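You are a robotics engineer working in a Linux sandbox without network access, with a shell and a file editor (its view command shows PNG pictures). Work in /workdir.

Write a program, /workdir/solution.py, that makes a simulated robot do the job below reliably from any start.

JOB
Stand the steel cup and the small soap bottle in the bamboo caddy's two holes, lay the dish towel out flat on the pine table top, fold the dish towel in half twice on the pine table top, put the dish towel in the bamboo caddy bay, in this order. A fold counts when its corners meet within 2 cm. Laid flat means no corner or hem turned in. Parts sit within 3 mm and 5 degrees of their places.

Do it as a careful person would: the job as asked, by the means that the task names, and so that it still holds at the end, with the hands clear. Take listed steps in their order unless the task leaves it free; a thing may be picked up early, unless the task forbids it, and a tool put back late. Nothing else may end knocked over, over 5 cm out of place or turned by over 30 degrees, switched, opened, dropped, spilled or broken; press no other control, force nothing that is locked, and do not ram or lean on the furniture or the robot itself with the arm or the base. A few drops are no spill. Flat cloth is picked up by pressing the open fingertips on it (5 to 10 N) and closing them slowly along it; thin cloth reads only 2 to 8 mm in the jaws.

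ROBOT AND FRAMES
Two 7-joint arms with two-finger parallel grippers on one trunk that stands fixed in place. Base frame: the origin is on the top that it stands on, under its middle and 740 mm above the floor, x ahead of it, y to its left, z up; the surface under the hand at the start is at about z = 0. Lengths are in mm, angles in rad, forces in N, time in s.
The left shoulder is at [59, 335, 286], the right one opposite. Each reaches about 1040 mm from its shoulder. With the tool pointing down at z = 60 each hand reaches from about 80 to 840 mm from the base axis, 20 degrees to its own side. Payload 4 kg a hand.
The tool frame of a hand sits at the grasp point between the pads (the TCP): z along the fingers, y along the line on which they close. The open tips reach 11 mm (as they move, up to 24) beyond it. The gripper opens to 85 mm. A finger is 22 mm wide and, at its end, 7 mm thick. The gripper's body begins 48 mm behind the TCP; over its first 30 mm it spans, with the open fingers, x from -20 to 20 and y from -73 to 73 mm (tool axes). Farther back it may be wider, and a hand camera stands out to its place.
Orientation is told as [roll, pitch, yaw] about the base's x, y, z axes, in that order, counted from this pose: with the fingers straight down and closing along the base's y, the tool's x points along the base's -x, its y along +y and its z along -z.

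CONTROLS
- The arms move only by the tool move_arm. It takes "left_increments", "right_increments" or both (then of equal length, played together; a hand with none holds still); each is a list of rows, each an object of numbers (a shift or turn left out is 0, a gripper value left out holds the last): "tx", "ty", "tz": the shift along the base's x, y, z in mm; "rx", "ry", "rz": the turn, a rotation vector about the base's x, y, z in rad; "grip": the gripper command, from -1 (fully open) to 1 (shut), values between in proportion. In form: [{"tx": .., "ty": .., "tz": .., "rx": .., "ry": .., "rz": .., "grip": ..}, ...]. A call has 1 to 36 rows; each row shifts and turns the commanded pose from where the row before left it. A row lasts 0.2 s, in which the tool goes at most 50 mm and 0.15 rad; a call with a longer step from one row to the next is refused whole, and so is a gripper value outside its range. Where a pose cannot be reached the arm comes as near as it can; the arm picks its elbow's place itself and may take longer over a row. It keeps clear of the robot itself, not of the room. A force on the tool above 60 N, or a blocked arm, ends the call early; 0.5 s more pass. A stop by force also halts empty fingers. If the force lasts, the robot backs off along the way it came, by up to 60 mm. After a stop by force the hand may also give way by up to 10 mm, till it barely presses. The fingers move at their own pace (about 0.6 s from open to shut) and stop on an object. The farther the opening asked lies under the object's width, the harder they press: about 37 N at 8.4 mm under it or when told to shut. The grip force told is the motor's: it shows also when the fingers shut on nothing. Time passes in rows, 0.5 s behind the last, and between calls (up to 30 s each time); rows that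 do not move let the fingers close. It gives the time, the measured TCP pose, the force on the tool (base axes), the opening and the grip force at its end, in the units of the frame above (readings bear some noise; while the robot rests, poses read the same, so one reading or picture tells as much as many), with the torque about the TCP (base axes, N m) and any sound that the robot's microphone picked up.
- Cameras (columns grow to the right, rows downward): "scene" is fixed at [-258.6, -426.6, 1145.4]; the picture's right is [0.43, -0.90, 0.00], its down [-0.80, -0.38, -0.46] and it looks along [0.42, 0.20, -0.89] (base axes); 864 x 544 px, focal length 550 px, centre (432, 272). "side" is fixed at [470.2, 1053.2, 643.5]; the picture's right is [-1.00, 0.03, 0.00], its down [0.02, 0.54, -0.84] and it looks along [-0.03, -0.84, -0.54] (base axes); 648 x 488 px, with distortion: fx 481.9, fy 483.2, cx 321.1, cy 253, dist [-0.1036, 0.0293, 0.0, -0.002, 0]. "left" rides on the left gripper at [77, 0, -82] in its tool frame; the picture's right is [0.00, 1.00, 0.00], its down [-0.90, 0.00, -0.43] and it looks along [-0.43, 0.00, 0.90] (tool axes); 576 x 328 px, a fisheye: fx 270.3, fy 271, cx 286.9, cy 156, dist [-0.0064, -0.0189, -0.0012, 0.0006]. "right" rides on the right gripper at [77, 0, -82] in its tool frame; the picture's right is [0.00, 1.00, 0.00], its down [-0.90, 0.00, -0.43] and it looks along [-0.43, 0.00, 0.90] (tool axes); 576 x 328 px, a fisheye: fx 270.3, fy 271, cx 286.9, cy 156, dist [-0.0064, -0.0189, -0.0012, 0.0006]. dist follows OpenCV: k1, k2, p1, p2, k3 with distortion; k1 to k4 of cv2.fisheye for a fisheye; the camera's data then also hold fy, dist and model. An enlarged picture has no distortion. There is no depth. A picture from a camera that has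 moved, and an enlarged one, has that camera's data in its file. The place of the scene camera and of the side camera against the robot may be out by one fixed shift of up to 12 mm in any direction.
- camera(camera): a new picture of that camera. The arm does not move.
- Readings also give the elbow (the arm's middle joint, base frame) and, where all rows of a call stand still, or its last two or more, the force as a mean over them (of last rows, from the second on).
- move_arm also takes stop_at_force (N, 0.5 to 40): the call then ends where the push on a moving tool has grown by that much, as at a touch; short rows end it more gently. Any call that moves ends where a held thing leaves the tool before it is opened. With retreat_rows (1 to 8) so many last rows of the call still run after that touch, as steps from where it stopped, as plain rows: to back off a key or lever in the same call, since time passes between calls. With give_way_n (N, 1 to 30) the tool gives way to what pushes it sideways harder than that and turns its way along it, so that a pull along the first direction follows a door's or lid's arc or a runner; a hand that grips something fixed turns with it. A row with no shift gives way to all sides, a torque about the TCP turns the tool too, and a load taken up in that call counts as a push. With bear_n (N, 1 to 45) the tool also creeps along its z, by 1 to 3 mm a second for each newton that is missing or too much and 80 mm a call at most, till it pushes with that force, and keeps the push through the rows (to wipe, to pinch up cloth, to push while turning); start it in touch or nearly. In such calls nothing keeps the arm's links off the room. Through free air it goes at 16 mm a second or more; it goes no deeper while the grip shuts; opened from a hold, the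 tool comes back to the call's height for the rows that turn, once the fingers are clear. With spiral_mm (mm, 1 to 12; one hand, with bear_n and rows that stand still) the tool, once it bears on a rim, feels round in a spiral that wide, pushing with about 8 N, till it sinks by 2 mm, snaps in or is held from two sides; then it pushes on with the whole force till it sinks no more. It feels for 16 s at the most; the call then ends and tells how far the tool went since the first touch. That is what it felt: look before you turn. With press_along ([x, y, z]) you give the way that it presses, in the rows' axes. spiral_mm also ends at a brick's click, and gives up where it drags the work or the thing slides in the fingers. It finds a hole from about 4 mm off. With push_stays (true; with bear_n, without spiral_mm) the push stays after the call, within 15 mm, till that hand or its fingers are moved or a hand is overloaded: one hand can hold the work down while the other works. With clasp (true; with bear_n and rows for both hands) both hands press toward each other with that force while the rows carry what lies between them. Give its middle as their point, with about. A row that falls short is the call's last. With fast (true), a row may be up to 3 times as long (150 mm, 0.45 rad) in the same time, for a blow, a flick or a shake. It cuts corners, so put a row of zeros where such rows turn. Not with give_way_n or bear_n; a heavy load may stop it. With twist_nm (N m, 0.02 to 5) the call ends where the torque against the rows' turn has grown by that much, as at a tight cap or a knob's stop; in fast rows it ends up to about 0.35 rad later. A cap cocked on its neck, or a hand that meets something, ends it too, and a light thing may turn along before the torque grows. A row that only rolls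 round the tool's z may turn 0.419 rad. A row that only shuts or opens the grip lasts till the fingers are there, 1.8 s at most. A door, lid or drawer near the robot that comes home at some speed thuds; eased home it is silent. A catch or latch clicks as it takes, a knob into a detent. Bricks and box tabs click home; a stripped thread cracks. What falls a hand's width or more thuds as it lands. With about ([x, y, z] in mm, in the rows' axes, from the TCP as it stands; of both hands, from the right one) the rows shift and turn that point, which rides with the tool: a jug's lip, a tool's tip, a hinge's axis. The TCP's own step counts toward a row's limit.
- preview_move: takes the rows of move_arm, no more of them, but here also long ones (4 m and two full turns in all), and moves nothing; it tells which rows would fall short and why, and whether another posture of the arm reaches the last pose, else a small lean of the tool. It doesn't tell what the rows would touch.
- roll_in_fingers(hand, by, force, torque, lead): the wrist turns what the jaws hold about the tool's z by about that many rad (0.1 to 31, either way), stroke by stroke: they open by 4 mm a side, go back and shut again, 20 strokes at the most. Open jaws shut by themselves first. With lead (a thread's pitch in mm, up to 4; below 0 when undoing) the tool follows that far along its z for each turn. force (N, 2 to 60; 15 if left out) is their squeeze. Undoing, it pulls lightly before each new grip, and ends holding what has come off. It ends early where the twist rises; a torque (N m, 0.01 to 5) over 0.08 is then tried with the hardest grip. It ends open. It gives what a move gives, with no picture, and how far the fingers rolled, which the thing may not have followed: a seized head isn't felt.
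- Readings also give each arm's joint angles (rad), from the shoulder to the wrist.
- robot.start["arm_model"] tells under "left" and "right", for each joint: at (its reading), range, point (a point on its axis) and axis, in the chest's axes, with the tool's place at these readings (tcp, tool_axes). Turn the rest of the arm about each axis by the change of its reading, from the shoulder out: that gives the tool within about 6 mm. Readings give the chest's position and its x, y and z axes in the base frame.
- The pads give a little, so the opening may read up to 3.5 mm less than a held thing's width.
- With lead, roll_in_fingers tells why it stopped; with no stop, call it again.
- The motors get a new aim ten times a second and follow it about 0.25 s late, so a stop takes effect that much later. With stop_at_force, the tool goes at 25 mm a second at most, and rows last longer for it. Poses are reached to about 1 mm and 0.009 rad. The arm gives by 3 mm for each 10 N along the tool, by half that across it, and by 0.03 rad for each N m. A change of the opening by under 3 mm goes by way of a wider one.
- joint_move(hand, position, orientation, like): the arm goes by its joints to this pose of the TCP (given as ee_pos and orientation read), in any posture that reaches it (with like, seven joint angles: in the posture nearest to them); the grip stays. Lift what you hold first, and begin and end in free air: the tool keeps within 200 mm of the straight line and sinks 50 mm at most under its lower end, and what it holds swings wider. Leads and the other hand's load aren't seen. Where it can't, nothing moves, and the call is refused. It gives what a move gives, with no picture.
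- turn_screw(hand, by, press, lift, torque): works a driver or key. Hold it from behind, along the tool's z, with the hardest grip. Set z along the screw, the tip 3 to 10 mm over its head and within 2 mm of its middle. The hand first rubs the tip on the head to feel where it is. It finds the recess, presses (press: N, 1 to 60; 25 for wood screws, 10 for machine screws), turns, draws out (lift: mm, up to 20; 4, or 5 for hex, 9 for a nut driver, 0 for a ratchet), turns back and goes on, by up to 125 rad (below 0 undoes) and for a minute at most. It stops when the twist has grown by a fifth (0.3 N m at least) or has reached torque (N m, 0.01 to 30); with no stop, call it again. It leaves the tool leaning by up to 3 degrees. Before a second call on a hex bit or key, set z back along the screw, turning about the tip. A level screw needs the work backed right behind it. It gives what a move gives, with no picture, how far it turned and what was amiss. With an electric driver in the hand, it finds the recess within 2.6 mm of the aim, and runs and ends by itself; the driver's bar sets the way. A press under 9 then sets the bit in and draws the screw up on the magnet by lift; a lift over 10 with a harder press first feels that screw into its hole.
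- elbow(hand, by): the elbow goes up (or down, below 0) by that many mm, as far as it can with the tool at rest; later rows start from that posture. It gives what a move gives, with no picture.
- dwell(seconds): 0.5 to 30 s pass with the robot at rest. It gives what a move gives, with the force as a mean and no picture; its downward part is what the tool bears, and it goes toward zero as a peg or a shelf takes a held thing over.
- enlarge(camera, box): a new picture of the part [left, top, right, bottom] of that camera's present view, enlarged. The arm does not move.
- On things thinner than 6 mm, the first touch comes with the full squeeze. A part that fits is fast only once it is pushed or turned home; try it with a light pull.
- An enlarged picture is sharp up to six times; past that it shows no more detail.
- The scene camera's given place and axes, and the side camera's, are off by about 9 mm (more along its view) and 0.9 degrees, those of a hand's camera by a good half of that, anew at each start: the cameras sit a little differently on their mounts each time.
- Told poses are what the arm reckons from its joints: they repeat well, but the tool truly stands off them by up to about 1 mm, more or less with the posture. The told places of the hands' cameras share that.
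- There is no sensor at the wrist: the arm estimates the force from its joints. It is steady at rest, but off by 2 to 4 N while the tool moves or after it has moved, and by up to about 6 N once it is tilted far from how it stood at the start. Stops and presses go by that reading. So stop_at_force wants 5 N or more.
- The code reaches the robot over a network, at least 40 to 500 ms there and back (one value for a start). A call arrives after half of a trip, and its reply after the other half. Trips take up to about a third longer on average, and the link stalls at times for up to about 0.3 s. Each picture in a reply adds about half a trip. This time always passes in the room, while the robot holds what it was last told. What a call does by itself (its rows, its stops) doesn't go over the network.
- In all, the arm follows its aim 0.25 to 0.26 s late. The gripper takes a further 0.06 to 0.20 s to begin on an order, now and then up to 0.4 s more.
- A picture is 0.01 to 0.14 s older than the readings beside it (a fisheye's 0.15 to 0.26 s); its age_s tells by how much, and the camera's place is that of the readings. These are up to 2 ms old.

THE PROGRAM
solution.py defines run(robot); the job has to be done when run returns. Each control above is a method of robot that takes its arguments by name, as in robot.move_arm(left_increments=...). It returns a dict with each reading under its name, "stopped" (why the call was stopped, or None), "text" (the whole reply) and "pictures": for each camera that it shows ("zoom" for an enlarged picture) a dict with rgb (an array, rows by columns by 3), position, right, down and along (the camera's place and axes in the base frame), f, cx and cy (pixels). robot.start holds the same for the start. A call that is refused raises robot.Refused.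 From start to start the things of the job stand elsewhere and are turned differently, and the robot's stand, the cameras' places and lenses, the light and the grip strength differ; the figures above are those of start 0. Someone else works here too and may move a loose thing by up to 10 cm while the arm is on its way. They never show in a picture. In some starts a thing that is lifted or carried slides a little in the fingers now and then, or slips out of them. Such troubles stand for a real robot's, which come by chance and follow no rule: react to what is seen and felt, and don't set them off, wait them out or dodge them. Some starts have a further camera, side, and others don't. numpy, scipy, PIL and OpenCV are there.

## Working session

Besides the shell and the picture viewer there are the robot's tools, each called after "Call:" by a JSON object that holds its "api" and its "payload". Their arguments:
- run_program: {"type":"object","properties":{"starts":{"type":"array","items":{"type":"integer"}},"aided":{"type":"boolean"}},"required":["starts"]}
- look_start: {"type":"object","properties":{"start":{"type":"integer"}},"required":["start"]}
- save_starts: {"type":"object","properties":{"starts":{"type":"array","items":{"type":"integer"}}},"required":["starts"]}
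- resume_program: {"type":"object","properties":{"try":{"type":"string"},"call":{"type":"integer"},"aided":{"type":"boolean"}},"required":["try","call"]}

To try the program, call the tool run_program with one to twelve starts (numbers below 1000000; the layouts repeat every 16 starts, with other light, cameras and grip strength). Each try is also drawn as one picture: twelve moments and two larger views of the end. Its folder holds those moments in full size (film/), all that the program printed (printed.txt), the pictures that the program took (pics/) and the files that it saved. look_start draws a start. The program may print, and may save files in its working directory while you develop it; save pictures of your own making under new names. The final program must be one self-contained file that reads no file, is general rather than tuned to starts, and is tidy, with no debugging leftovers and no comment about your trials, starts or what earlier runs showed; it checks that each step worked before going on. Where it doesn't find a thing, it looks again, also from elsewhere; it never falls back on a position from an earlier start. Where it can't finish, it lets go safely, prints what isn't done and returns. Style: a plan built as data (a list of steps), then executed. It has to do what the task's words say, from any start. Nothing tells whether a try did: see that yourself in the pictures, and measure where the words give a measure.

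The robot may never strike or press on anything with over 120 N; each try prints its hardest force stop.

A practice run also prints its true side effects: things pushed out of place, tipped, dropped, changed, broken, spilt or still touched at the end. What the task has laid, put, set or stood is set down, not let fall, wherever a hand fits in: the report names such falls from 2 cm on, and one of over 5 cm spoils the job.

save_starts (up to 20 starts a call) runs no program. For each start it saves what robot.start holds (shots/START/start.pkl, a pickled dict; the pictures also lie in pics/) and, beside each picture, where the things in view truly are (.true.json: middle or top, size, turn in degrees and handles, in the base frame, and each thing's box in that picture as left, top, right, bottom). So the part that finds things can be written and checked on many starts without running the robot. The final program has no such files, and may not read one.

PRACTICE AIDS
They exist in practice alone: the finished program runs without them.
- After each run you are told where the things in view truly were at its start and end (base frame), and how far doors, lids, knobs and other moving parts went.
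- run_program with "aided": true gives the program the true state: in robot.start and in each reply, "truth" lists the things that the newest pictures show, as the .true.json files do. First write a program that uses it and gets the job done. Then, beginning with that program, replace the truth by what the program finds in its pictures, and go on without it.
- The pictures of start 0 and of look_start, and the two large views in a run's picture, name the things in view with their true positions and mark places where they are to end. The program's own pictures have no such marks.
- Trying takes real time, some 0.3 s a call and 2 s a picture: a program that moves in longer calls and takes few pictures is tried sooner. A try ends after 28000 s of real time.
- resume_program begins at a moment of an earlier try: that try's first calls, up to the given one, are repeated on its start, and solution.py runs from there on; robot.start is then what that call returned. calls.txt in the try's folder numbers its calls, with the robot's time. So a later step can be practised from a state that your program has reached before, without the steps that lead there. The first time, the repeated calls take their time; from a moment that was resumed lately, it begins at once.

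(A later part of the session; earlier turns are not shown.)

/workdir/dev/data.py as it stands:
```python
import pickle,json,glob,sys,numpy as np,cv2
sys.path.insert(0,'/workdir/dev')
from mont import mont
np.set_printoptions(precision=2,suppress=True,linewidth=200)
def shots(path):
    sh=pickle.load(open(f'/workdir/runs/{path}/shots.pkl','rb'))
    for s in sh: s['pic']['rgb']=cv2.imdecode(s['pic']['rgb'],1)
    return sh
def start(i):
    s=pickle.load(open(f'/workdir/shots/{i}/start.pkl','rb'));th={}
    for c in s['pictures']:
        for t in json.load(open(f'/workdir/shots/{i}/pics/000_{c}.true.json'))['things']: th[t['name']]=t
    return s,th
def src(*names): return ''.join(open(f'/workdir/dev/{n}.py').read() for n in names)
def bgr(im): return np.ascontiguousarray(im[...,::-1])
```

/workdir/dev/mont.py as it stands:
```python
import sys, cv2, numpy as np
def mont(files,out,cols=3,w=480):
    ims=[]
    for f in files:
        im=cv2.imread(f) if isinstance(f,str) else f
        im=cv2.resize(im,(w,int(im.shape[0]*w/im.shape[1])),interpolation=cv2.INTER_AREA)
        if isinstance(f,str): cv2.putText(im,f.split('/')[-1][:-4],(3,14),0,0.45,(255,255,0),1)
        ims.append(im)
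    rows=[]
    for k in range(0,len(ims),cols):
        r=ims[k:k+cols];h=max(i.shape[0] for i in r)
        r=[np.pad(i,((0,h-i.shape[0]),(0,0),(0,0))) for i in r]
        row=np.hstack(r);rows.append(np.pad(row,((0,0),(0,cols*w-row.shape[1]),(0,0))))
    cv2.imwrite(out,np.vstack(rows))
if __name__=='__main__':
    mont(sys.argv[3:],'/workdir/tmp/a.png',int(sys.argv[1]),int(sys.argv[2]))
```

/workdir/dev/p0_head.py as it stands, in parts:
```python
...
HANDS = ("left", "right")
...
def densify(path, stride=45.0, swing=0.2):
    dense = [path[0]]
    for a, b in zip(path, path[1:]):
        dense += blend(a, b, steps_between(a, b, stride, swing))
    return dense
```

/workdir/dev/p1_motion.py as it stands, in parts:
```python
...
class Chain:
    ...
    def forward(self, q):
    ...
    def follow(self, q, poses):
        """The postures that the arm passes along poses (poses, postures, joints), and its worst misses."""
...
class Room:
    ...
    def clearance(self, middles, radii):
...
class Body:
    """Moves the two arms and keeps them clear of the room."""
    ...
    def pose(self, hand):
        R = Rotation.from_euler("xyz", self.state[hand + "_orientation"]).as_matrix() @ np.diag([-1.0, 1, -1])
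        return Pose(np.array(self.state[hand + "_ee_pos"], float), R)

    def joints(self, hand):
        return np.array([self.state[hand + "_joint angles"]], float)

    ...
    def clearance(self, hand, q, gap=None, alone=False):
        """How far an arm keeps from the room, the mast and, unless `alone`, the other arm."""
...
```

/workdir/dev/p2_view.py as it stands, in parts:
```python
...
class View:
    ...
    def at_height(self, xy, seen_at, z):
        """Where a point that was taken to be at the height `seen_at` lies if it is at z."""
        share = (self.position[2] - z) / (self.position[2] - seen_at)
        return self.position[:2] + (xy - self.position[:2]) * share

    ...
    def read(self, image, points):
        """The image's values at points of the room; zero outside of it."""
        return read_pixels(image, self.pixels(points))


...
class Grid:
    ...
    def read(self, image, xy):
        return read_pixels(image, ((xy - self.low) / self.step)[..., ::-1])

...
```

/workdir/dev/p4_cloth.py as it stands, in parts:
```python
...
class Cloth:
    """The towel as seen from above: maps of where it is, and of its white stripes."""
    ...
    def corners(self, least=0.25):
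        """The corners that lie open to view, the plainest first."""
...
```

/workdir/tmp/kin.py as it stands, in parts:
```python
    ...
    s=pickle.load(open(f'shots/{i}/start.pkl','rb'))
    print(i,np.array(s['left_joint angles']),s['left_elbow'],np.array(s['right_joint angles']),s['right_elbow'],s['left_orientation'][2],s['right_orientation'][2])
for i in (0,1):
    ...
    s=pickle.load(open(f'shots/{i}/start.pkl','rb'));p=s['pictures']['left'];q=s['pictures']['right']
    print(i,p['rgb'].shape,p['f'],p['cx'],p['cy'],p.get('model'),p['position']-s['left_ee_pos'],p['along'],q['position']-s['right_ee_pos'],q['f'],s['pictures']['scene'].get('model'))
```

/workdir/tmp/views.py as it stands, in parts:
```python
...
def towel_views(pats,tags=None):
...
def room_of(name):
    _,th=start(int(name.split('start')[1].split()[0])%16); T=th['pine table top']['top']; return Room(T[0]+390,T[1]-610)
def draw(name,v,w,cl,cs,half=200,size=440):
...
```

Call:
{"api": "run_program", "payload": {"starts": [0,4,7,12,2,13,8,1], "aided": true}}

```text
start 0: the program ran to its end; ended at 158 s after 57 calls; force stops 0; side effects: dish towel is still touched; picture: runs/008_start0/film.png
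truly, at the start (base frame, mm): steel brush cup middle [531.0, -520.0, 43.0], turned -88.0 degrees; small soap bottle middle [174.0, -535.0, 59.0], turned -99.0 degrees; dish towel middle [457.0, 392.0, 24.0], its own corners [[326.0, 427.0, 3.0], [436.0, 393.0, 2.0], [599.0, 332.0, 15.0], [430.0, 287.0, 1.0]], 24% lying open; pine table top top [348.0, -25.0, 0.0], turned -90.0 degrees; bamboo caddy bay top [444.0, -345.0, 6.0], turned -90.0 degrees; bamboo caddy middle [408.0, -345.0, 20.0], turned -90.0 degrees
truly, at the end (base frame, mm): steel brush cup middle [531.0, -520.0, 43.0], turned -88.0 degrees; small soap bottle middle [174.0, -535.0, 59.0], turned -99.0 degrees; dish towel middle [525.0, -32.0, 139.0], its own corners [[396.0, 206.0, 18.0], [537.0, -28.0, 19.0], [629.0, -248.0, 307.0], [586.0, -124.0, 73.0]], 15% lying open; pine table top top [348.0, -25.0, 0.0], turned -90.0 degrees; bamboo caddy bay top [444.0, -345.0, 6.0], turned -90.0 degrees; bamboo caddy middle [408.0, -345.0, 20.0], turned -90.0 degrees
s0 t 20.2 [[326, 427, 3], [436, 393, 2], [599, 332, 15], [430, 287, 1]] open 0.24 top 73.0 sides [115, 175, 175, 174]
corners [([430.0, 285.0], 34.0, 0.94), ([326.0, 426.0], 34.0, 0.67), ([346.0, 383.0], 21.0, 0.31), ([606.0, 335.0], 21.0, 0.25)]
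others [([278.0, 130.0], 34.0, 0.92), ([689.0, -90.0], 21.0, 0.31)]
taut 389 stopped in row 14 (right hand): the force on the tool changed by as much as was  [(1.7, np.float64(-1.5)), (1.7, np.float64(3.4))]
s1 t 100.7 [[345, 206, 10], [610, 149, 1], [567, -241, 8], [297, -179, 1]] open 0.99 top 10.0 sides [271, 392, 277, 388]
corners [([341.0, 206.0], 34.0, 0.87), ([563.0, -242.0], 21.0, 0.59), ([289.0, -199.0], 21.0, 0.49), ([275.0, -176.0], 34.0, 0.27)]
others [([551.0, -244.0], 21.0, 0.68), ([297.0, -126.0], 21.0, 0.59)]
taut 510  [(2.0, np.float64(-1.8)), (2.0, np.float64(1.6))]
trouble 153.2 the right arm would touch something near [ 389. -245.   39.]
TROUBLE the left hand fell short of [390. 198.  30.]

start 4: the program ran to its end; ended at 112 s after 56 calls; force stops 0; side effects: dish towel is still touched; picture: runs/008_start4/film.png
truly, at the start (base frame, mm): steel brush cup middle [207.0, -421.0, 43.0], turned 118.0 degrees; small soap bottle middle [376.0, -436.0, 59.0], turned 106.0 degrees; dish towel middle [361.0, 504.0, 26.0], its own corners [[234.0, 499.0, 4.0], [341.0, 495.0, 1.0], [491.0, 505.0, 13.0], [338.0, 408.0, 1.0]], 24% lying open; pine table top top [298.0, 75.0, 0.0], turned -90.0 degrees; bamboo caddy bay top [394.0, -245.0, 6.0], turned -90.0 degrees; bamboo caddy middle [358.0, -245.0, 20.0], turned -90.0 degrees
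truly, at the end (base frame, mm): steel brush cup middle [207.0, -421.0, 43.0], turned 118.0 degrees; small soap bottle middle [376.0, -436.0, 59.0], turned 106.0 degrees; dish towel middle [419.0, 93.0, 5.0], its own corners [[216.0, 209.0, 1.0], [442.0, 325.0, 1.0], [610.0, -32.0, 5.0], [366.0, -95.0, 1.0]], 81% lying open; pine table top top [298.0, 75.0, 0.0], turned -90.0 degrees; bamboo caddy bay top [394.0, -245.0, 6.0], turned -90.0 degrees; bamboo caddy middle [358.0, -245.0, 20.0], turned -90.0 degrees
s0 t 16.6 [[234, 499, 4], [341, 495, 1], [491, 505, 13], [338, 408, 1]] open 0.24 top 82.0 sides [107, 151, 182, 138]
corners [([339.0, 410.0], 34.0, 0.95), ([235.0, 496.0], 34.0, 0.73), ([271.0, 458.0], 21.0, 0.55), ([498.0, 504.0], 21.0, 0.37), ([280.0, 547.0], 34.0, 0.28), ([440.0, 405.0], 21.0, 0.2)]
others [([416.0, 345.0], 21.0, 0.95), ([225.0, 208.0], 34.0, 0.93)]
trouble 56.7 stopped in row 2 (left hand): the held thing left the tool; the commanded pose is now the measured one
s1 t 69.5 [[219, 206, 1], [435, 331, 1], [623, -37, 2], [362, -85, 1]] open 0.82 top 36.0 sides [250, 413, 265, 324]
corners [([435.0, 334.0], 21.0, 0.94), ([620.0, -35.0], 21.0, 0.86), ([221.0, 210.0], 34.0, 0.68), ([363.0, -88.0], 21.0, 0.33)]
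trouble 107.5 the right hand's pinch caught nothing
TROUBLE stopped in row 2 (left hand): the arm was blocked (upper arm on something outside); the commanded pose is now the measured one

start 7: the program ran to its end; ended at 102 s after 44 calls; force stops 0; side effects: none; picture: runs/008_start7/film.png
truly, at the start (base frame, mm): steel brush cup middle [27.0, -491.0, 43.0], turned 131.0 degrees; small soap bottle middle [339.0, -553.0, 59.0], turned -56.0 degrees; dish towel middle [340.0, 351.0, 18.0], its own corners [[250.0, 429.0, 4.0], [339.0, 354.0, 1.0], [435.0, 242.0, 2.0], [289.0, 250.0, 1.0]], 22% lying open; pine table top top [248.0, -25.0, 0.0], turned -90.0 degrees; bamboo caddy bay top [344.0, -345.0, 6.0], turned -90.0 degrees; bamboo caddy middle [308.0, -345.0, 20.0], turned -90.0 degrees
truly, at the end (base frame, mm): steel brush cup middle [27.0, -491.0, 43.0], turned 131.0 degrees; small soap bottle middle [339.0, -553.0, 59.0], turned -56.0 degrees; dish towel middle [379.0, -27.0, 10.0], its own corners [[398.0, 162.0, 4.0], [488.0, 119.0, 1.0], [315.0, -199.0, 25.0], [253.0, -98.0, 2.0]], 42% lying open; pine table top top [248.0, -25.0, 0.0], turned -90.0 degrees; bamboo caddy bay top [344.0, -345.0, 6.0], turned -90.0 degrees; bamboo caddy middle [308.0, -345.0, 20.0], turned -90.0 degrees
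s0 t 11.5 [[250, 429, 4], [339, 354, 1], [435, 242, 2], [289, 250, 1]] open 0.22 top 62.0 sides [116, 148, 146, 183]
corners [([289.0, 249.0], 34.0, 0.9), ([250.0, 428.0], 34.0, 0.66), ([261.0, 377.0], 21.0, 0.38), ([413.0, 207.0], 21.0, 0.17)]
trouble 29.6 the towel has moved
s1 t 43.3 [[250, 429, 4], [339, 354, 1], [435, 242, 2], [289, 250, 1]] open 0.22 top 62.0 sides [116, 148, 146, 183]
corners [([289.0, 249.0], 34.0, 0.89), ([249.0, 428.0], 34.0, 0.63), ([260.0, 377.0], 21.0, 0.35), ([271.0, 450.0], 21.0, 0.22), ([410.0, 207.0], 21.0, 0.18), ([289.0, 348.0], 21.0, 0.16)]
others [([341.0, 176.0], 21.0, 0.91), ([481.0, 158.0], 21.0, 0.58), ([394.0, 180.0], 34.0, 0.33)]
trouble 79.7 no second corner is in reach
s2 t 102.2 [[398, 162, 4], [488, 119, 1], [315, -199, 25], [253, -98, 2]] open 0.42 top 44.0 sides [100, 363, 121, 298]

start 12: the program ran to its end; ended at 59 s after 28 calls; force stops 0; side effects: none; picture: runs/008_start12/film.png
truly, at the start (base frame, mm): steel brush cup middle [400.0, -443.0, 43.0], turned -71.0 degrees; small soap bottle middle [196.0, -406.0, 59.0], turned 54.0 degrees; dish towel middle [541.0, 448.0, 26.0], its own corners [[407.0, 469.0, 5.0], [528.0, 453.0, 1.0], [681.0, 418.0, 2.0], [549.0, 363.0, 1.0]], 21% lying open; pine table top top [348.0, 75.0, 0.0], turned -90.0 degrees; bamboo caddy bay top [444.0, -245.0, 6.0], turned -90.0 degrees; bamboo caddy middle [408.0, -245.0, 20.0], turned -90.0 degrees
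truly, at the end (base frame, mm): steel brush cup middle [400.0, -443.0, 43.0], turned -71.0 degrees; small soap bottle middle [196.0, -406.0, 59.0], turned 54.0 degrees; dish towel middle [540.0, 406.0, 17.0], its own corners [[422.0, 461.0, 2.0], [528.0, 451.0, 1.0], [693.0, 369.0, 1.0], [549.0, 207.0, 15.0]], 37% lying open; pine table top top [348.0, 75.0, 0.0], turned -90.0 degrees; bamboo caddy bay top [444.0, -245.0, 6.0], turned -90.0 degrees; bamboo caddy middle [408.0, -245.0, 20.0], turned -90.0 degrees
s0 t 16.8 [[407, 469, 5], [528, 453, 1], [681, 418, 2], [549, 363, 1]] open 0.21 top 86.0 sides [122, 157, 143, 177]
corners [([552.0, 362.0], 34.0, 0.92), ([410.0, 470.0], 34.0, 0.74), ([477.0, 424.0], 21.0, 0.38)]
trouble 31.8 stopped in row 10 (right hand): the held thing left the tool; the commanded pose is now the measured one
s1 t 38.8 [[413, 484, 2], [528, 451, 1], [693, 370, 1], [549, 207, 15]] open 0.37 top 60.0 sides [120, 184, 218, 309]
corners [([556.0, 203.0], 34.0, 0.94), ([415.0, 480.0], 34.0, 0.76), ([503.0, 504.0], 34.0, 0.43), ([479.0, 412.0], 21.0, 0.17)]
trouble 52.4 the left hand's pinch caught nothing
s2 t 58.2 [[422, 461, 2], [528, 451, 1], [693, 369, 1], [549, 207, 15]] open 0.37 top 61.0 sides [106, 184, 217, 284]

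start 2: the program ran to its end; ended at 149 s after 56 calls; force stops 0; side effects: none; picture: runs/008_start2/film.png
truly, at the start (base frame, mm): steel brush cup middle [405.0, -625.0, 43.0], turned -160.0 degrees; small soap bottle middle [73.0, -646.0, 59.0], turned 32.0 degrees; dish towel middle [489.0, 345.0, 28.0], its own corners [[371.0, 369.0, 2.0], [468.0, 346.0, 1.0], [609.0, 317.0, 2.0], [500.0, 234.0, 1.0]], 20% lying open; pine table top top [348.0, -125.0, 0.0], turned -90.0 degrees; bamboo caddy bay top [444.0, -445.0, 6.0], turned -90.0 degrees; bamboo caddy middle [408.0, -445.0, 20.0], turned -90.0 degrees
truly, at the end (base frame, mm): steel brush cup middle [405.0, -625.0, 43.0], turned -160.0 degrees; small soap bottle middle [73.0, -646.0, 59.0], turned 32.0 degrees; dish towel middle [528.0, -70.0, 12.0], its own corners [[458.0, 61.0, 1.0], [517.0, 85.0, 1.0], [633.0, -242.0, 11.0], [386.0, -189.0, 23.0]], 47% lying open; pine table top top [348.0, -125.0, 0.0], turned -90.0 degrees; bamboo caddy bay top [444.0, -445.0, 6.0], turned -90.0 degrees; bamboo caddy middle [408.0, -445.0, 20.0], turned -90.0 degrees
s0 t 13.3 [[371, 369, 2], [468, 346, 1], [609, 317, 2], [500, 234, 1]] open 0.2 top 83.0 sides [100, 144, 137, 187]
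corners [([497.0, 235.0], 34.0, 0.83), ([371.0, 369.0], 34.0, 0.8), ([608.0, 316.0], 21.0, 0.71), ([397.0, 325.0], 21.0, 0.53), ([440.0, 409.0], 34.0, 0.31), ([546.0, 238.0], 21.0, 0.19)]
others [([291.0, 110.0], 34.0, 0.94), ([659.0, -67.0], 21.0, 0.91)]
trouble 52.4 the left hand's pinch caught nothing
s1 t 66.8 [[293, 111, 1], [518, 174, 1], [638, -131, 2], [366, -203, 9]] open 0.77 top 42.0 sides [234, 328, 281, 322]
corners [([293.0, 111.0], 34.0, 0.94), ([633.0, -130.0], 21.0, 0.89), ([368.0, -206.0], 21.0, 0.6), ([383.0, -135.0], 21.0, 0.5)]
others [([627.0, -140.0], 21.0, 0.92), ([340.0, -145.0], 34.0, 0.87)]
trouble 123.8 stopped in row 9 (left hand): the held thing left the tool; the commanded pose is now the measured one
s2 t 148.3 [[458, 61, 1], [517, 85, 1], [633, -242, 11], [386, -189, 23]] open 0.47 top 45.0 sides [64, 347, 253, 261]

start 13: the program ran to its end; ended at 102 s after 42 calls; force stops 0; side effects: pressed on table lamp with the arm or base; picture: runs/008_start13/film.png
truly, at the start (base frame, mm): steel brush cup middle [180.0, -670.0, 43.0], turned 61.0 degrees; small soap bottle middle [11.0, -613.0, 59.0], turned 10.0 degrees; dish towel middle [433.0, 198.0, 19.0], its own corners [[332.0, 275.0, 1.0], [429.0, 205.0, 1.0], [572.0, 125.0, 1.0], [436.0, 136.0, 1.0]], 25% lying open; pine table top top [298.0, -175.0, 0.0], turned -90.0 degrees; bamboo caddy bay top [394.0, -495.0, 6.0], turned -90.0 degrees; bamboo caddy middle [358.0, -495.0, 20.0], turned -90.0 degrees
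truly, at the end (base frame, mm): steel brush cup middle [180.0, -670.0, 43.0], turned 61.0 degrees; small soap bottle middle [11.0, -613.0, 59.0], turned 10.0 degrees; dish towel middle [447.0, 152.0, 16.0], its own corners [[386.0, 227.0, 37.0], [460.0, 265.0, 1.0], [582.0, 99.0, 1.0], [436.0, 116.0, 1.0]], 25% lying open; pine table top top [298.0, -175.0, 0.0], turned -90.0 degrees; bamboo caddy bay top [394.0, -495.0, 6.0], turned -90.0 degrees; bamboo caddy middle [358.0, -495.0, 20.0], turned -90.0 degrees
s0 t 15.1 [[332, 275, 1], [429, 205, 1], [572, 125, 1], [436, 136, 1]] open 0.25 top 59.0 sides [120, 164, 136, 174]
corners [([341.0, 303.0], 21.0, 0.92), ([328.0, 272.0], 34.0, 0.29), ([395.0, 307.0], 34.0, 0.28), ([342.0, 227.0], 21.0, 0.17), ([581.0, 108.0], 34.0, 0.15)]
others []
trouble 43.4 no second corner is in reach
s1 t 65.2 [[335, 261, 36], [387, 215, 1], [576, 112, 1], [436, 128, 2]] open 0.28 top 50.0 sides [78, 215, 141, 170]
corners [([285.0, 237.0], 21.0, 0.74), ([331.0, 268.0], 34.0, 0.54), ([399.0, 113.0], 34.0, 0.4), ([486.0, 43.0], 21.0, 0.2), ([455.0, 242.0], 34.0, 0.18)]
others []
trouble 89.2 no second corner is in reach
s2 t 101.7 [[386, 227, 37], [460, 265, 1], [582, 99, 1], [436, 116, 1]] open 0.25 top 56.0 sides [91, 206, 147, 127]

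start 8: the program ran to its end; ended at 162 s after 62 calls; force stops 0; side effects: none; picture: runs/008_start8/film.png
truly, at the start (base frame, mm): steel brush cup middle [456.0, -514.0, 43.0], turned 96.0 degrees; small soap bottle middle [241.0, -541.0, 59.0], turned -60.0 degrees; dish towel middle [453.0, 336.0, 19.0], its own corners [[319.0, 374.0, 3.0], [437.0, 335.0, 2.0], [588.0, 300.0, 2.0], [407.0, 240.0, 2.0]], 26% lying open; pine table top top [348.0, -25.0, 0.0], turned -90.0 degrees; bamboo caddy bay top [444.0, -345.0, 6.0], turned -90.0 degrees; bamboo caddy middle [408.0, -345.0, 20.0], turned -90.0 degrees
truly, at the end (base frame, mm): steel brush cup middle [456.0, -514.0, 43.0], turned 96.0 degrees; small soap bottle middle [241.0, -541.0, 59.0], turned -60.0 degrees; dish towel middle [427.0, 20.0, 5.0], its own corners [[292.0, 205.0, 11.0], [401.0, 211.0, 14.0], [590.0, -146.0, 2.0], [328.0, -166.0, 1.0]], 64% lying open; pine table top top [348.0, -25.0, 0.0], turned -90.0 degrees; bamboo caddy bay top [444.0, -345.0, 6.0], turned -90.0 degrees; bamboo caddy middle [408.0, -345.0, 20.0], turned -90.0 degrees
s0 t 11.1 [[319, 374, 3], [437, 335, 2], [588, 300, 2], [407, 240, 2]] open 0.26 top 66.0 sides [124, 155, 191, 160]
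corners [([407.0, 233.0], 34.0, 0.94), ([319.0, 369.0], 34.0, 0.74), ([588.0, 295.0], 21.0, 0.69), ([387.0, 411.0], 34.0, 0.38)]
others [([500.0, 240.0], 21.0, 0.97), ([259.0, 85.0], 34.0, 0.94), ([663.0, -63.0], 21.0, 0.9)]
taut 382 stopped in row 16 (left hand): the force on the tool changed by as much as was a [(1.7, np.float64(-4.5)), (2.0, np.float64(4.3))]
s1 t 94.0 [[357, 203, 13], [637, 150, 1], [538, -241, 21], [299, -178, 10]] open 0.9 top 21.0 sides [285, 404, 247, 385]
corners [([631.0, 146.0], 21.0, 0.93), ([350.0, 198.0], 34.0, 0.53), ([541.0, -251.0], 21.0, 0.46), ([284.0, -185.0], 21.0, 0.33), ([507.0, -256.0], 21.0, 0.17)]
others [([594.0, -161.0], 21.0, 0.85), ([322.0, -190.0], 21.0, 0.64), ([297.0, 206.0], 34.0, 0.49), ([307.0, -164.0], 34.0, 0.29), ([297.0, 187.0], 34.0, 0.24)]
trouble 139.8 the right hand's pinch caught nothing
s2 t 161.5 [[292, 205, 11], [401, 211, 14], [590, -146, 2], [328, -166, 1]] open 0.64 top 21.0 sides [109, 404, 263, 373]

start 1: the program ran to its end; ended at 67 s after 32 calls; force stops 0; side effects: none; picture: runs/008_start1/film.png
truly, at the start (base frame, mm): steel brush cup middle [255.0, -636.0, 43.0], turned -173.0 degrees; small soap bottle middle [391.0, -652.0, 59.0], turned 114.0 degrees; dish towel middle [516.0, 309.0, 19.0], its own corners [[417.0, 399.0, 6.0], [515.0, 321.0, 1.0], [626.0, 209.0, 2.0], [508.0, 268.0, 6.0]], 24% lying open; pine table top top [348.0, -125.0, 0.0], turned -90.0 degrees; bamboo caddy bay top [444.0, -445.0, 6.0], turned -90.0 degrees; bamboo caddy middle [408.0, -445.0, 20.0], turned -90.0 degrees
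truly, at the end (base frame, mm): steel brush cup middle [255.0, -636.0, 43.0], turned -173.0 degrees; small soap bottle middle [391.0, -652.0, 59.0], turned 114.0 degrees; dish towel middle [462.0, 203.0, 20.0], its own corners [[358.0, 145.0, 20.0], [437.0, 189.0, 26.0], [624.0, 216.0, 2.0], [478.0, 208.0, 1.0]], 22% lying open; pine table top top [348.0, -125.0, 0.0], turned -90.0 degrees; bamboo caddy bay top [444.0, -445.0, 6.0], turned -90.0 degrees; bamboo caddy middle [408.0, -445.0, 20.0], turned -90.0 degrees
s0 t 9.5 [[417, 399, 6], [515, 321, 1], [626, 209, 2], [508, 268, 6]] open 0.24 top 62.0 sides [125, 158, 132, 160]
corners [([415.0, 397.0], 34.0, 0.8), ([621.0, 209.0], 21.0, 0.8), ([457.0, 424.0], 21.0, 0.34), ([473.0, 282.0], 34.0, 0.25), ([597.0, 141.0], 34.0, 0.15)]
trouble 26.1 the right hand cannot look at [626. 462.]
s1 t 41.0 [[391, 180, 30], [485, 334, 1], [626, 209, 2], [496, 235, 1]] open 0.28 top 55.0 sides [183, 188, 133, 122]
corners [([445.0, 362.0], 21.0, 0.84), ([622.0, 209.0], 21.0, 0.75), ([473.0, 156.0], 21.0, 0.5), ([597.0, 143.0], 34.0, 0.18)]
trouble 57.9 the right hand cannot look at [617. 467.]
s2 t 67.2 [[358, 145, 20], [437, 189, 26], [624, 216, 2], [478, 208, 1]] open 0.22 top 66.0 sides [91, 190, 146, 137]
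```

```bash
cd /workdir; cat > tmp/tv.py <<'E'
exec(open('/workdir/tmp/views.py').read())
# usage: tv.py cols size half tags runs...
cols,size,half,tags=int(sys.argv[1]),int(sys.argv[2]),int(sys.argv[3]),sys.argv[4].split(',')
ims=[]
for n,v,w in towel_views(sys.argv[5:],None if tags==['all'] else tags):
    cl=Cloth([v],room_of(n))
    if cl.area>500: ims.append(draw(n,v,w,cl,cl.corners(0.2),half,size))
mont(ims,'/workdir/tmp/a.png',cols,size); print(len(ims))
E
python3 tmp/tv.py 4 440 260 s1,s2 008_start0 008_start4 008_start8 008_start2 008_start7 008_start13 008_start1; tail -4 runs/008_start4/calls.txt
```

```text
15
53 107.5 s move_arm
54 108.3 s move_arm
55 109.4 s move_arm
56 112.0 s move_arm
```

View /workdir/tmp/a.png

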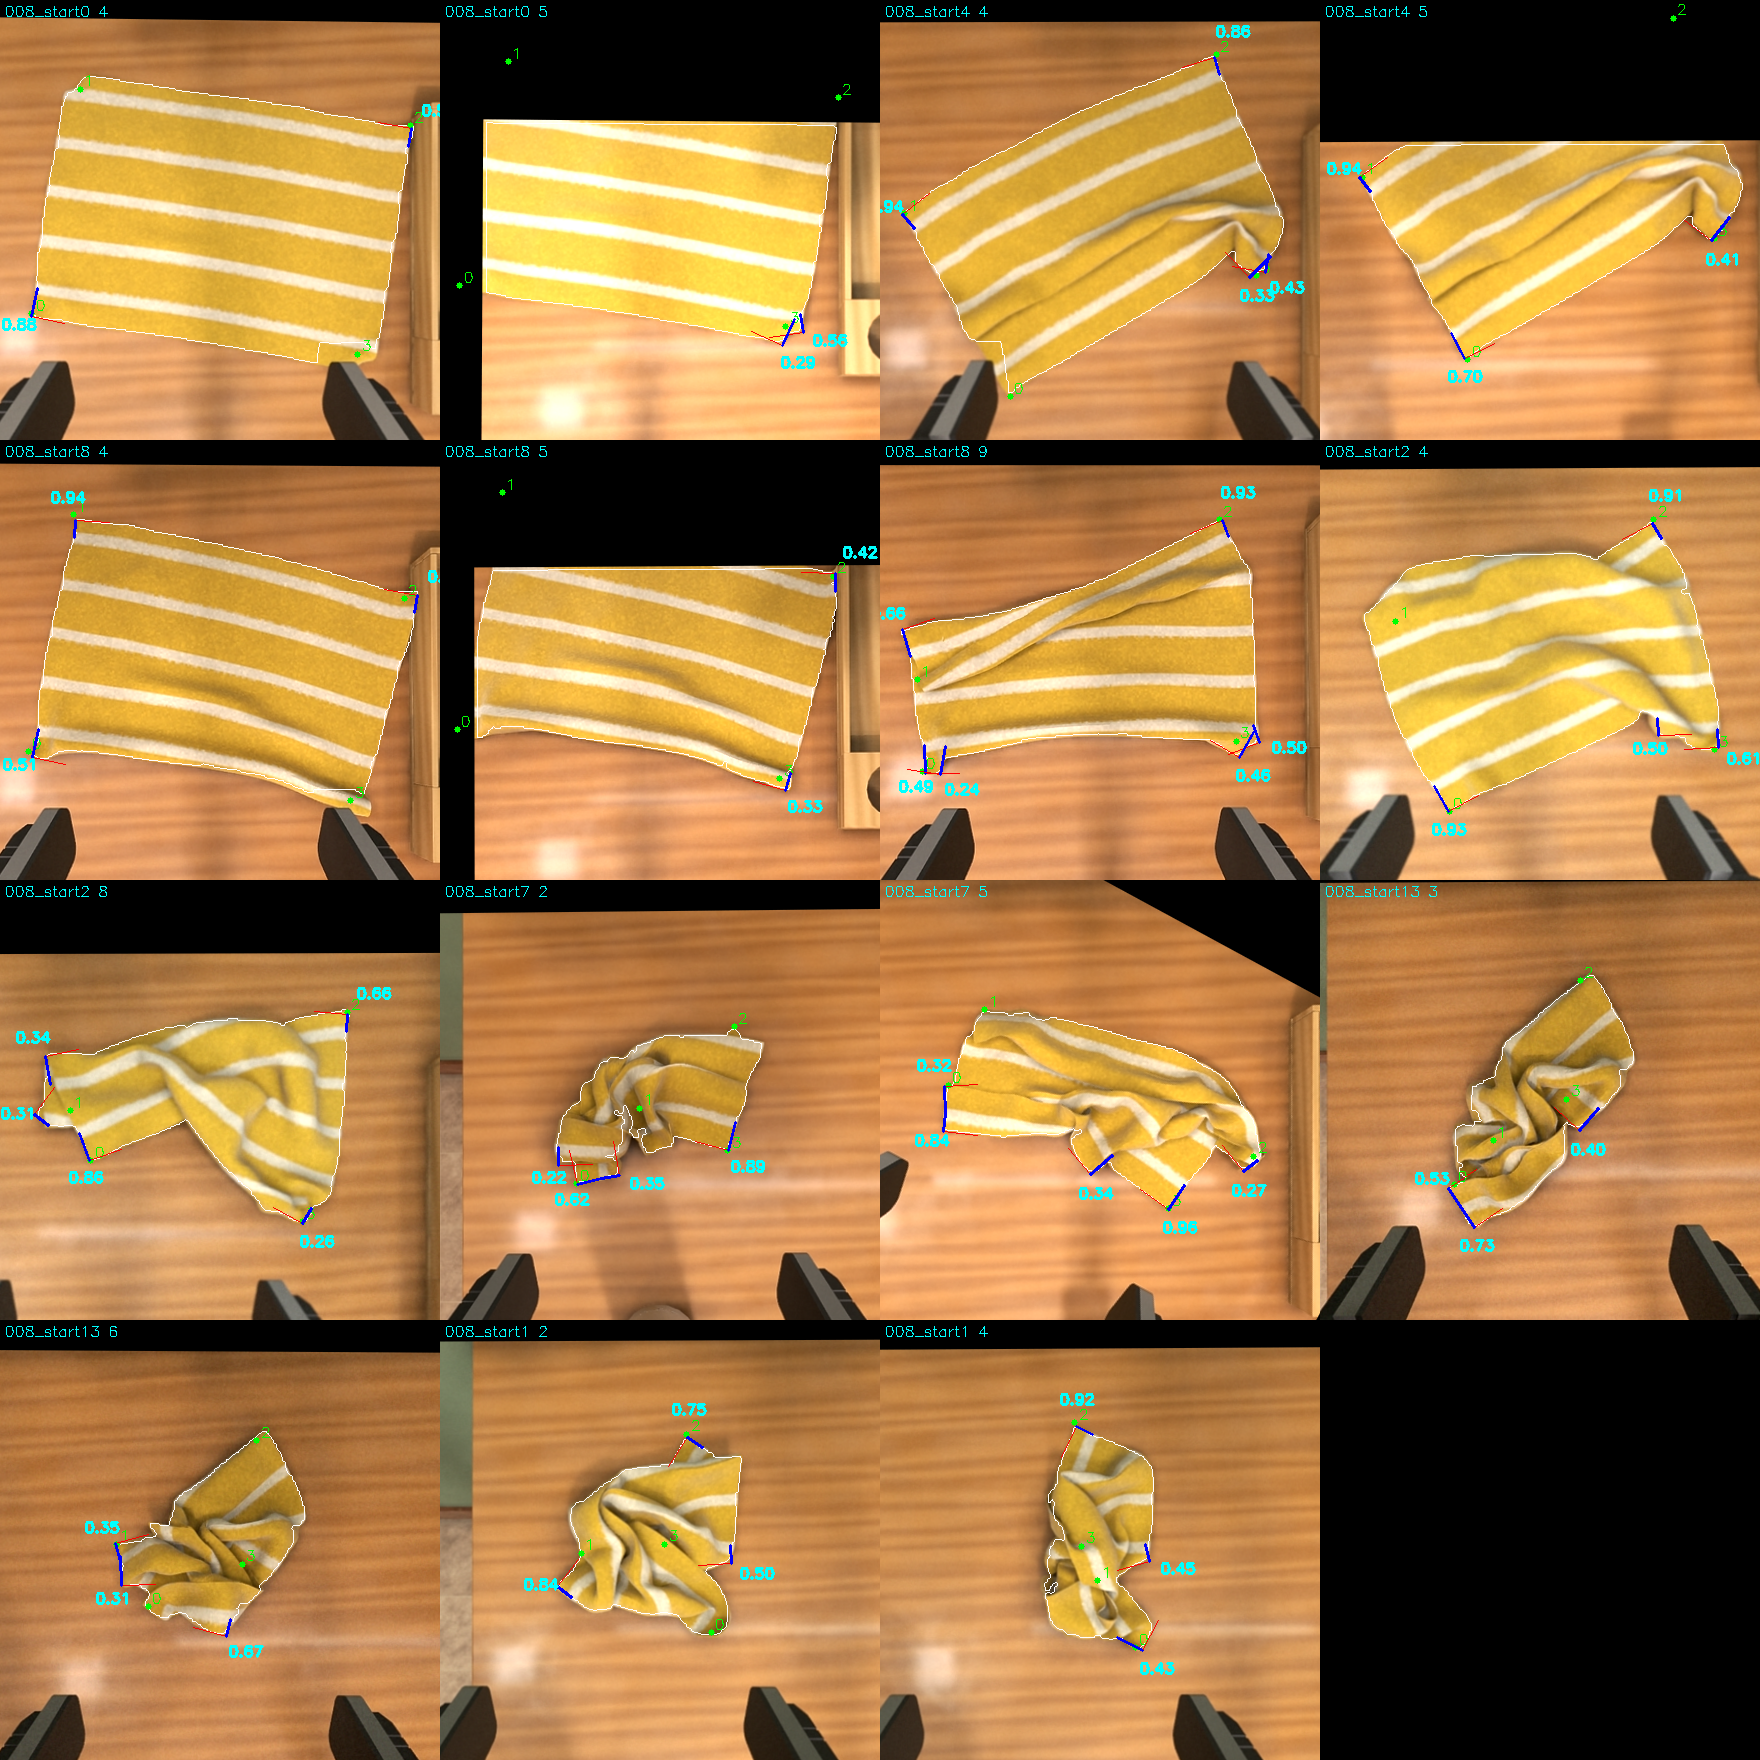

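View /workdir/runs/008_start4/film.png

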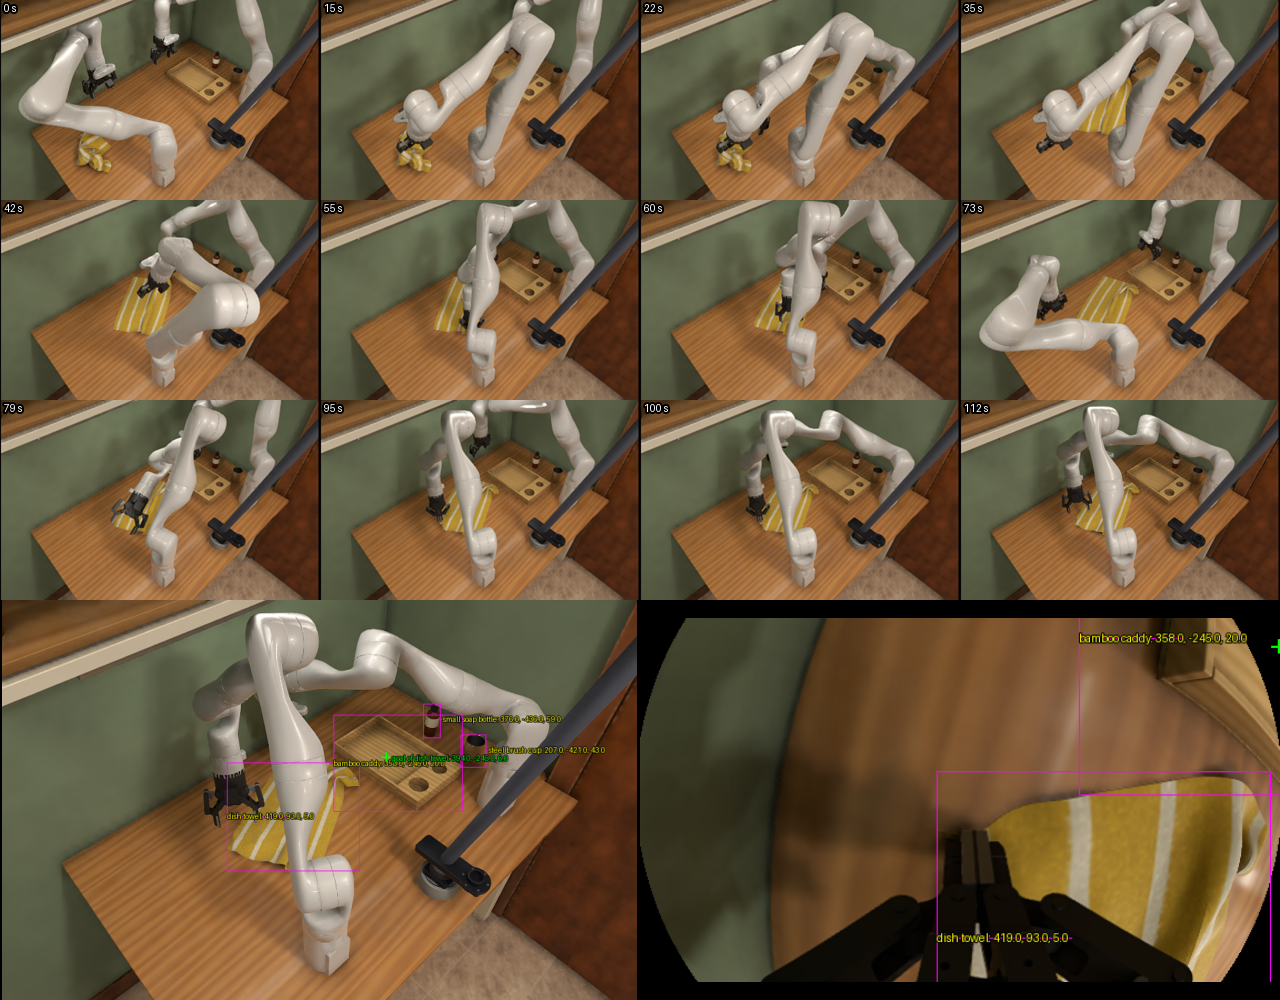

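```bash
cd /workdir; cat > tmp/t16.py <<'E'
exec(open('/workdir/tmp/views.py').read())
class R: Refused=Exception
s0,th=start(4); R.start=s0; b=Body(R); b.room=room_of('start4')
sh=shots('008_start4')
for k,s in enumerate(sh): print(k,s['tag'],s['cam'],s['t'],s['state']['left_ee_pos'],np.round(s['state']['left_joint angles'],2),s['state']['left_elbow'])
b.state=sh[-1]['state']; p=b.pose('left'); ch=b.chains['left']
for z in (35,60,80,100,120):
    q=ch.follow(b.joints('left'),densify([p,p.at_height(z)]))[0][-1]; print(z,ch.forward(q)[0][0,3],ch.forward(q)[0][0,5],b.clearance('left',q,alone=True))
print(open('runs/008_start13/calls.txt').read().replace('\n','; '))
for k,s in enumerate(shots('008_start13')): print(k,s['tag'],s['cam'],s['t'],*[(s['state'][h+'_ee_pos'],s['state'][h+'_elbow']) for h in HANDS])
E
python3 tmp/t16.py; python3 - <<'E'
import sys; sys.path.insert(0,'/workdir/dev')
from mont import mont
import glob
f=sorted(glob.glob('/workdir/runs/008_start13/film/*'))
mont(f[3:12:2]+glob.glob('/workdir/shots/[0-9]/pics/000_side.png')[:1],'/workdir/tmp/a.png',3,560)
E
```

```text
0 s0 left 16.6 [213.1, 504.3, 303.2] [-1.26 -0.3   0.14  2.21 -0.43  1.18  1.55] [18.0, 216.0, 689.0]
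1 w0 right 23.6 [213.2, 504.3, 303.1] [-1.26 -0.3   0.14  2.21 -0.43  1.18  1.55] [18.0, 216.0, 689.0]
2 w0 left 43.5 [271.1, 205.6, 302.9] [ 0.02 -0.48 -0.52  2.24 -0.01  0.94 -0.53] [-134.9, 341.0, 658.0]
3 w0 left 49.4 [268.5, 179.3, 115.1] [ 1.11  0.47  0.64  2.14 -0.27  0.94  0.38] [152.0, 159.9, 659.9]
4 s1 left 67.2 [293.3, 101.4, 303.2] [ 1.23 -0.1   0.07  2.07  0.49  1.03 -1.38] [51.0, 372.0, 704.1]
5 s1 left 69.5 [111.9, 190.7, 303.2] [ 1.39 -0.37 -0.43  2.22  0.28  1.38 -1.86] [37.8, 484.9, 676.9]
6 w1 left 82.7 [469.6, 292.2, 115.1] [ 0.47  0.69  0.47  1.64 -0.17  1.14  0.6 ] [305.0, 214.0, 607.8]
7 w1 right 100.9 [433.3, 285.7, 34.3] [ 0.47  0.78  0.41  1.82 -0.21  0.88  0.59] [328.1, 200.1, 583.1]
35 [327.59 199.86 583.17] [511.06 236.76 330.55] [54.83]
60 [312.88 203.77 597.38] [511.05 236.76 355.55] [40.62]
80 [301.24 207.24 607.82] [511.06 236.76 375.55] [30.18]
100 [289.81 210.91 617.41] [511.05 236.76 395.55] [20.59]
120 [278.68 214.73 626.17] [511.05 236.76 415.55] [11.83]
1 4.4 s joint_move; 2 8.7 s joint_move; 3 11.2 s joint_move; 4 13.8 s joint_move; 5 15.1 s move_arm; 6 15.2 s enlarge; 7 18.4 s move_arm; 8 25.2 s joint_move; 9 26.5 s move_arm; 10 26.7 s enlarge; 11 29.2 s move_arm; 12 30.8 s move_arm; 13 35.1 s move_arm; 14 37.4 s move_arm; 15 39.7 s joint_move; 16 42.1 s joint_move; 17 43.4 s move_arm; 18 43.5 s enlarge; 19 45.9 s move_arm; 20 49.1 s move_arm; 21 50.3 s move_arm; 22 53.5 s move_arm; 23 58.7 s joint_move; 24 63.8 s joint_move; 25 65.2 s move_arm; 26 65.3 s enlarge; 27 68.5 s move_arm; 28 75.9 s joint_move; 29 77.2 s move_arm; 30 77.4 s enlarge; 31 79.0 s move_arm; 32 80.6 s move_arm; 33 83.3 s move_arm; 34 85.7 s move_arm; 35 89.2 s move_arm; 36 89.3 s enlarge; 37 91.7 s move_arm; 38 93.4 s move_arm; 39 94.9 s move_arm; 40 98.2 s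 move_arm; 41 101.7 s move_arm; 42 101.9 s enlarge; 
0 s0 left 15.1 ([285.2, 197.9, 303.2], [-29.0, 434.9, 684.0]) ([417.6, -467.4, 260.5], [196.9, -272.1, 679.1])
1 w0 left 26.5 ([351.1, 288.9, 117.6], [173.0, 191.9, 666.8]) ([417.6, -467.4, 260.5], [196.9, -272.1, 679.1])
2 w0 right 43.4 ([458.8, 199.2, 94.6], [233.1, 121.9, 609.0]) ([226.0, -88.5, 303.2], [60.0, -375.0, 704.0])
3 s1 left 65.2 ([331.5, 151.5, 303.9], [29.0, 388.0, 701.1]) ([420.4, -310.1, 200.2], [115.1, -281.0, 700.1])
4 w1 left 77.2 ([320.0, 164.8, 104.5], [101.0, 3.9, 549.1]) ([420.4, -310.1, 200.2], [115.1, -281.0, 700.1])
5 w1 right 89.2 ([458.6, 200.8, 92.3], [239.1, 150.9, 621.9]) ([162.5, -62.1, 302.6], [60.0, -349.2, 706.0])
6 s2 left 101.7 ([324.8, 155.8, 302.5], [85.0, 430.1, 693.9]) ([420.1, -309.4, 200.2], [114.9, -302.2, 702.0])
```

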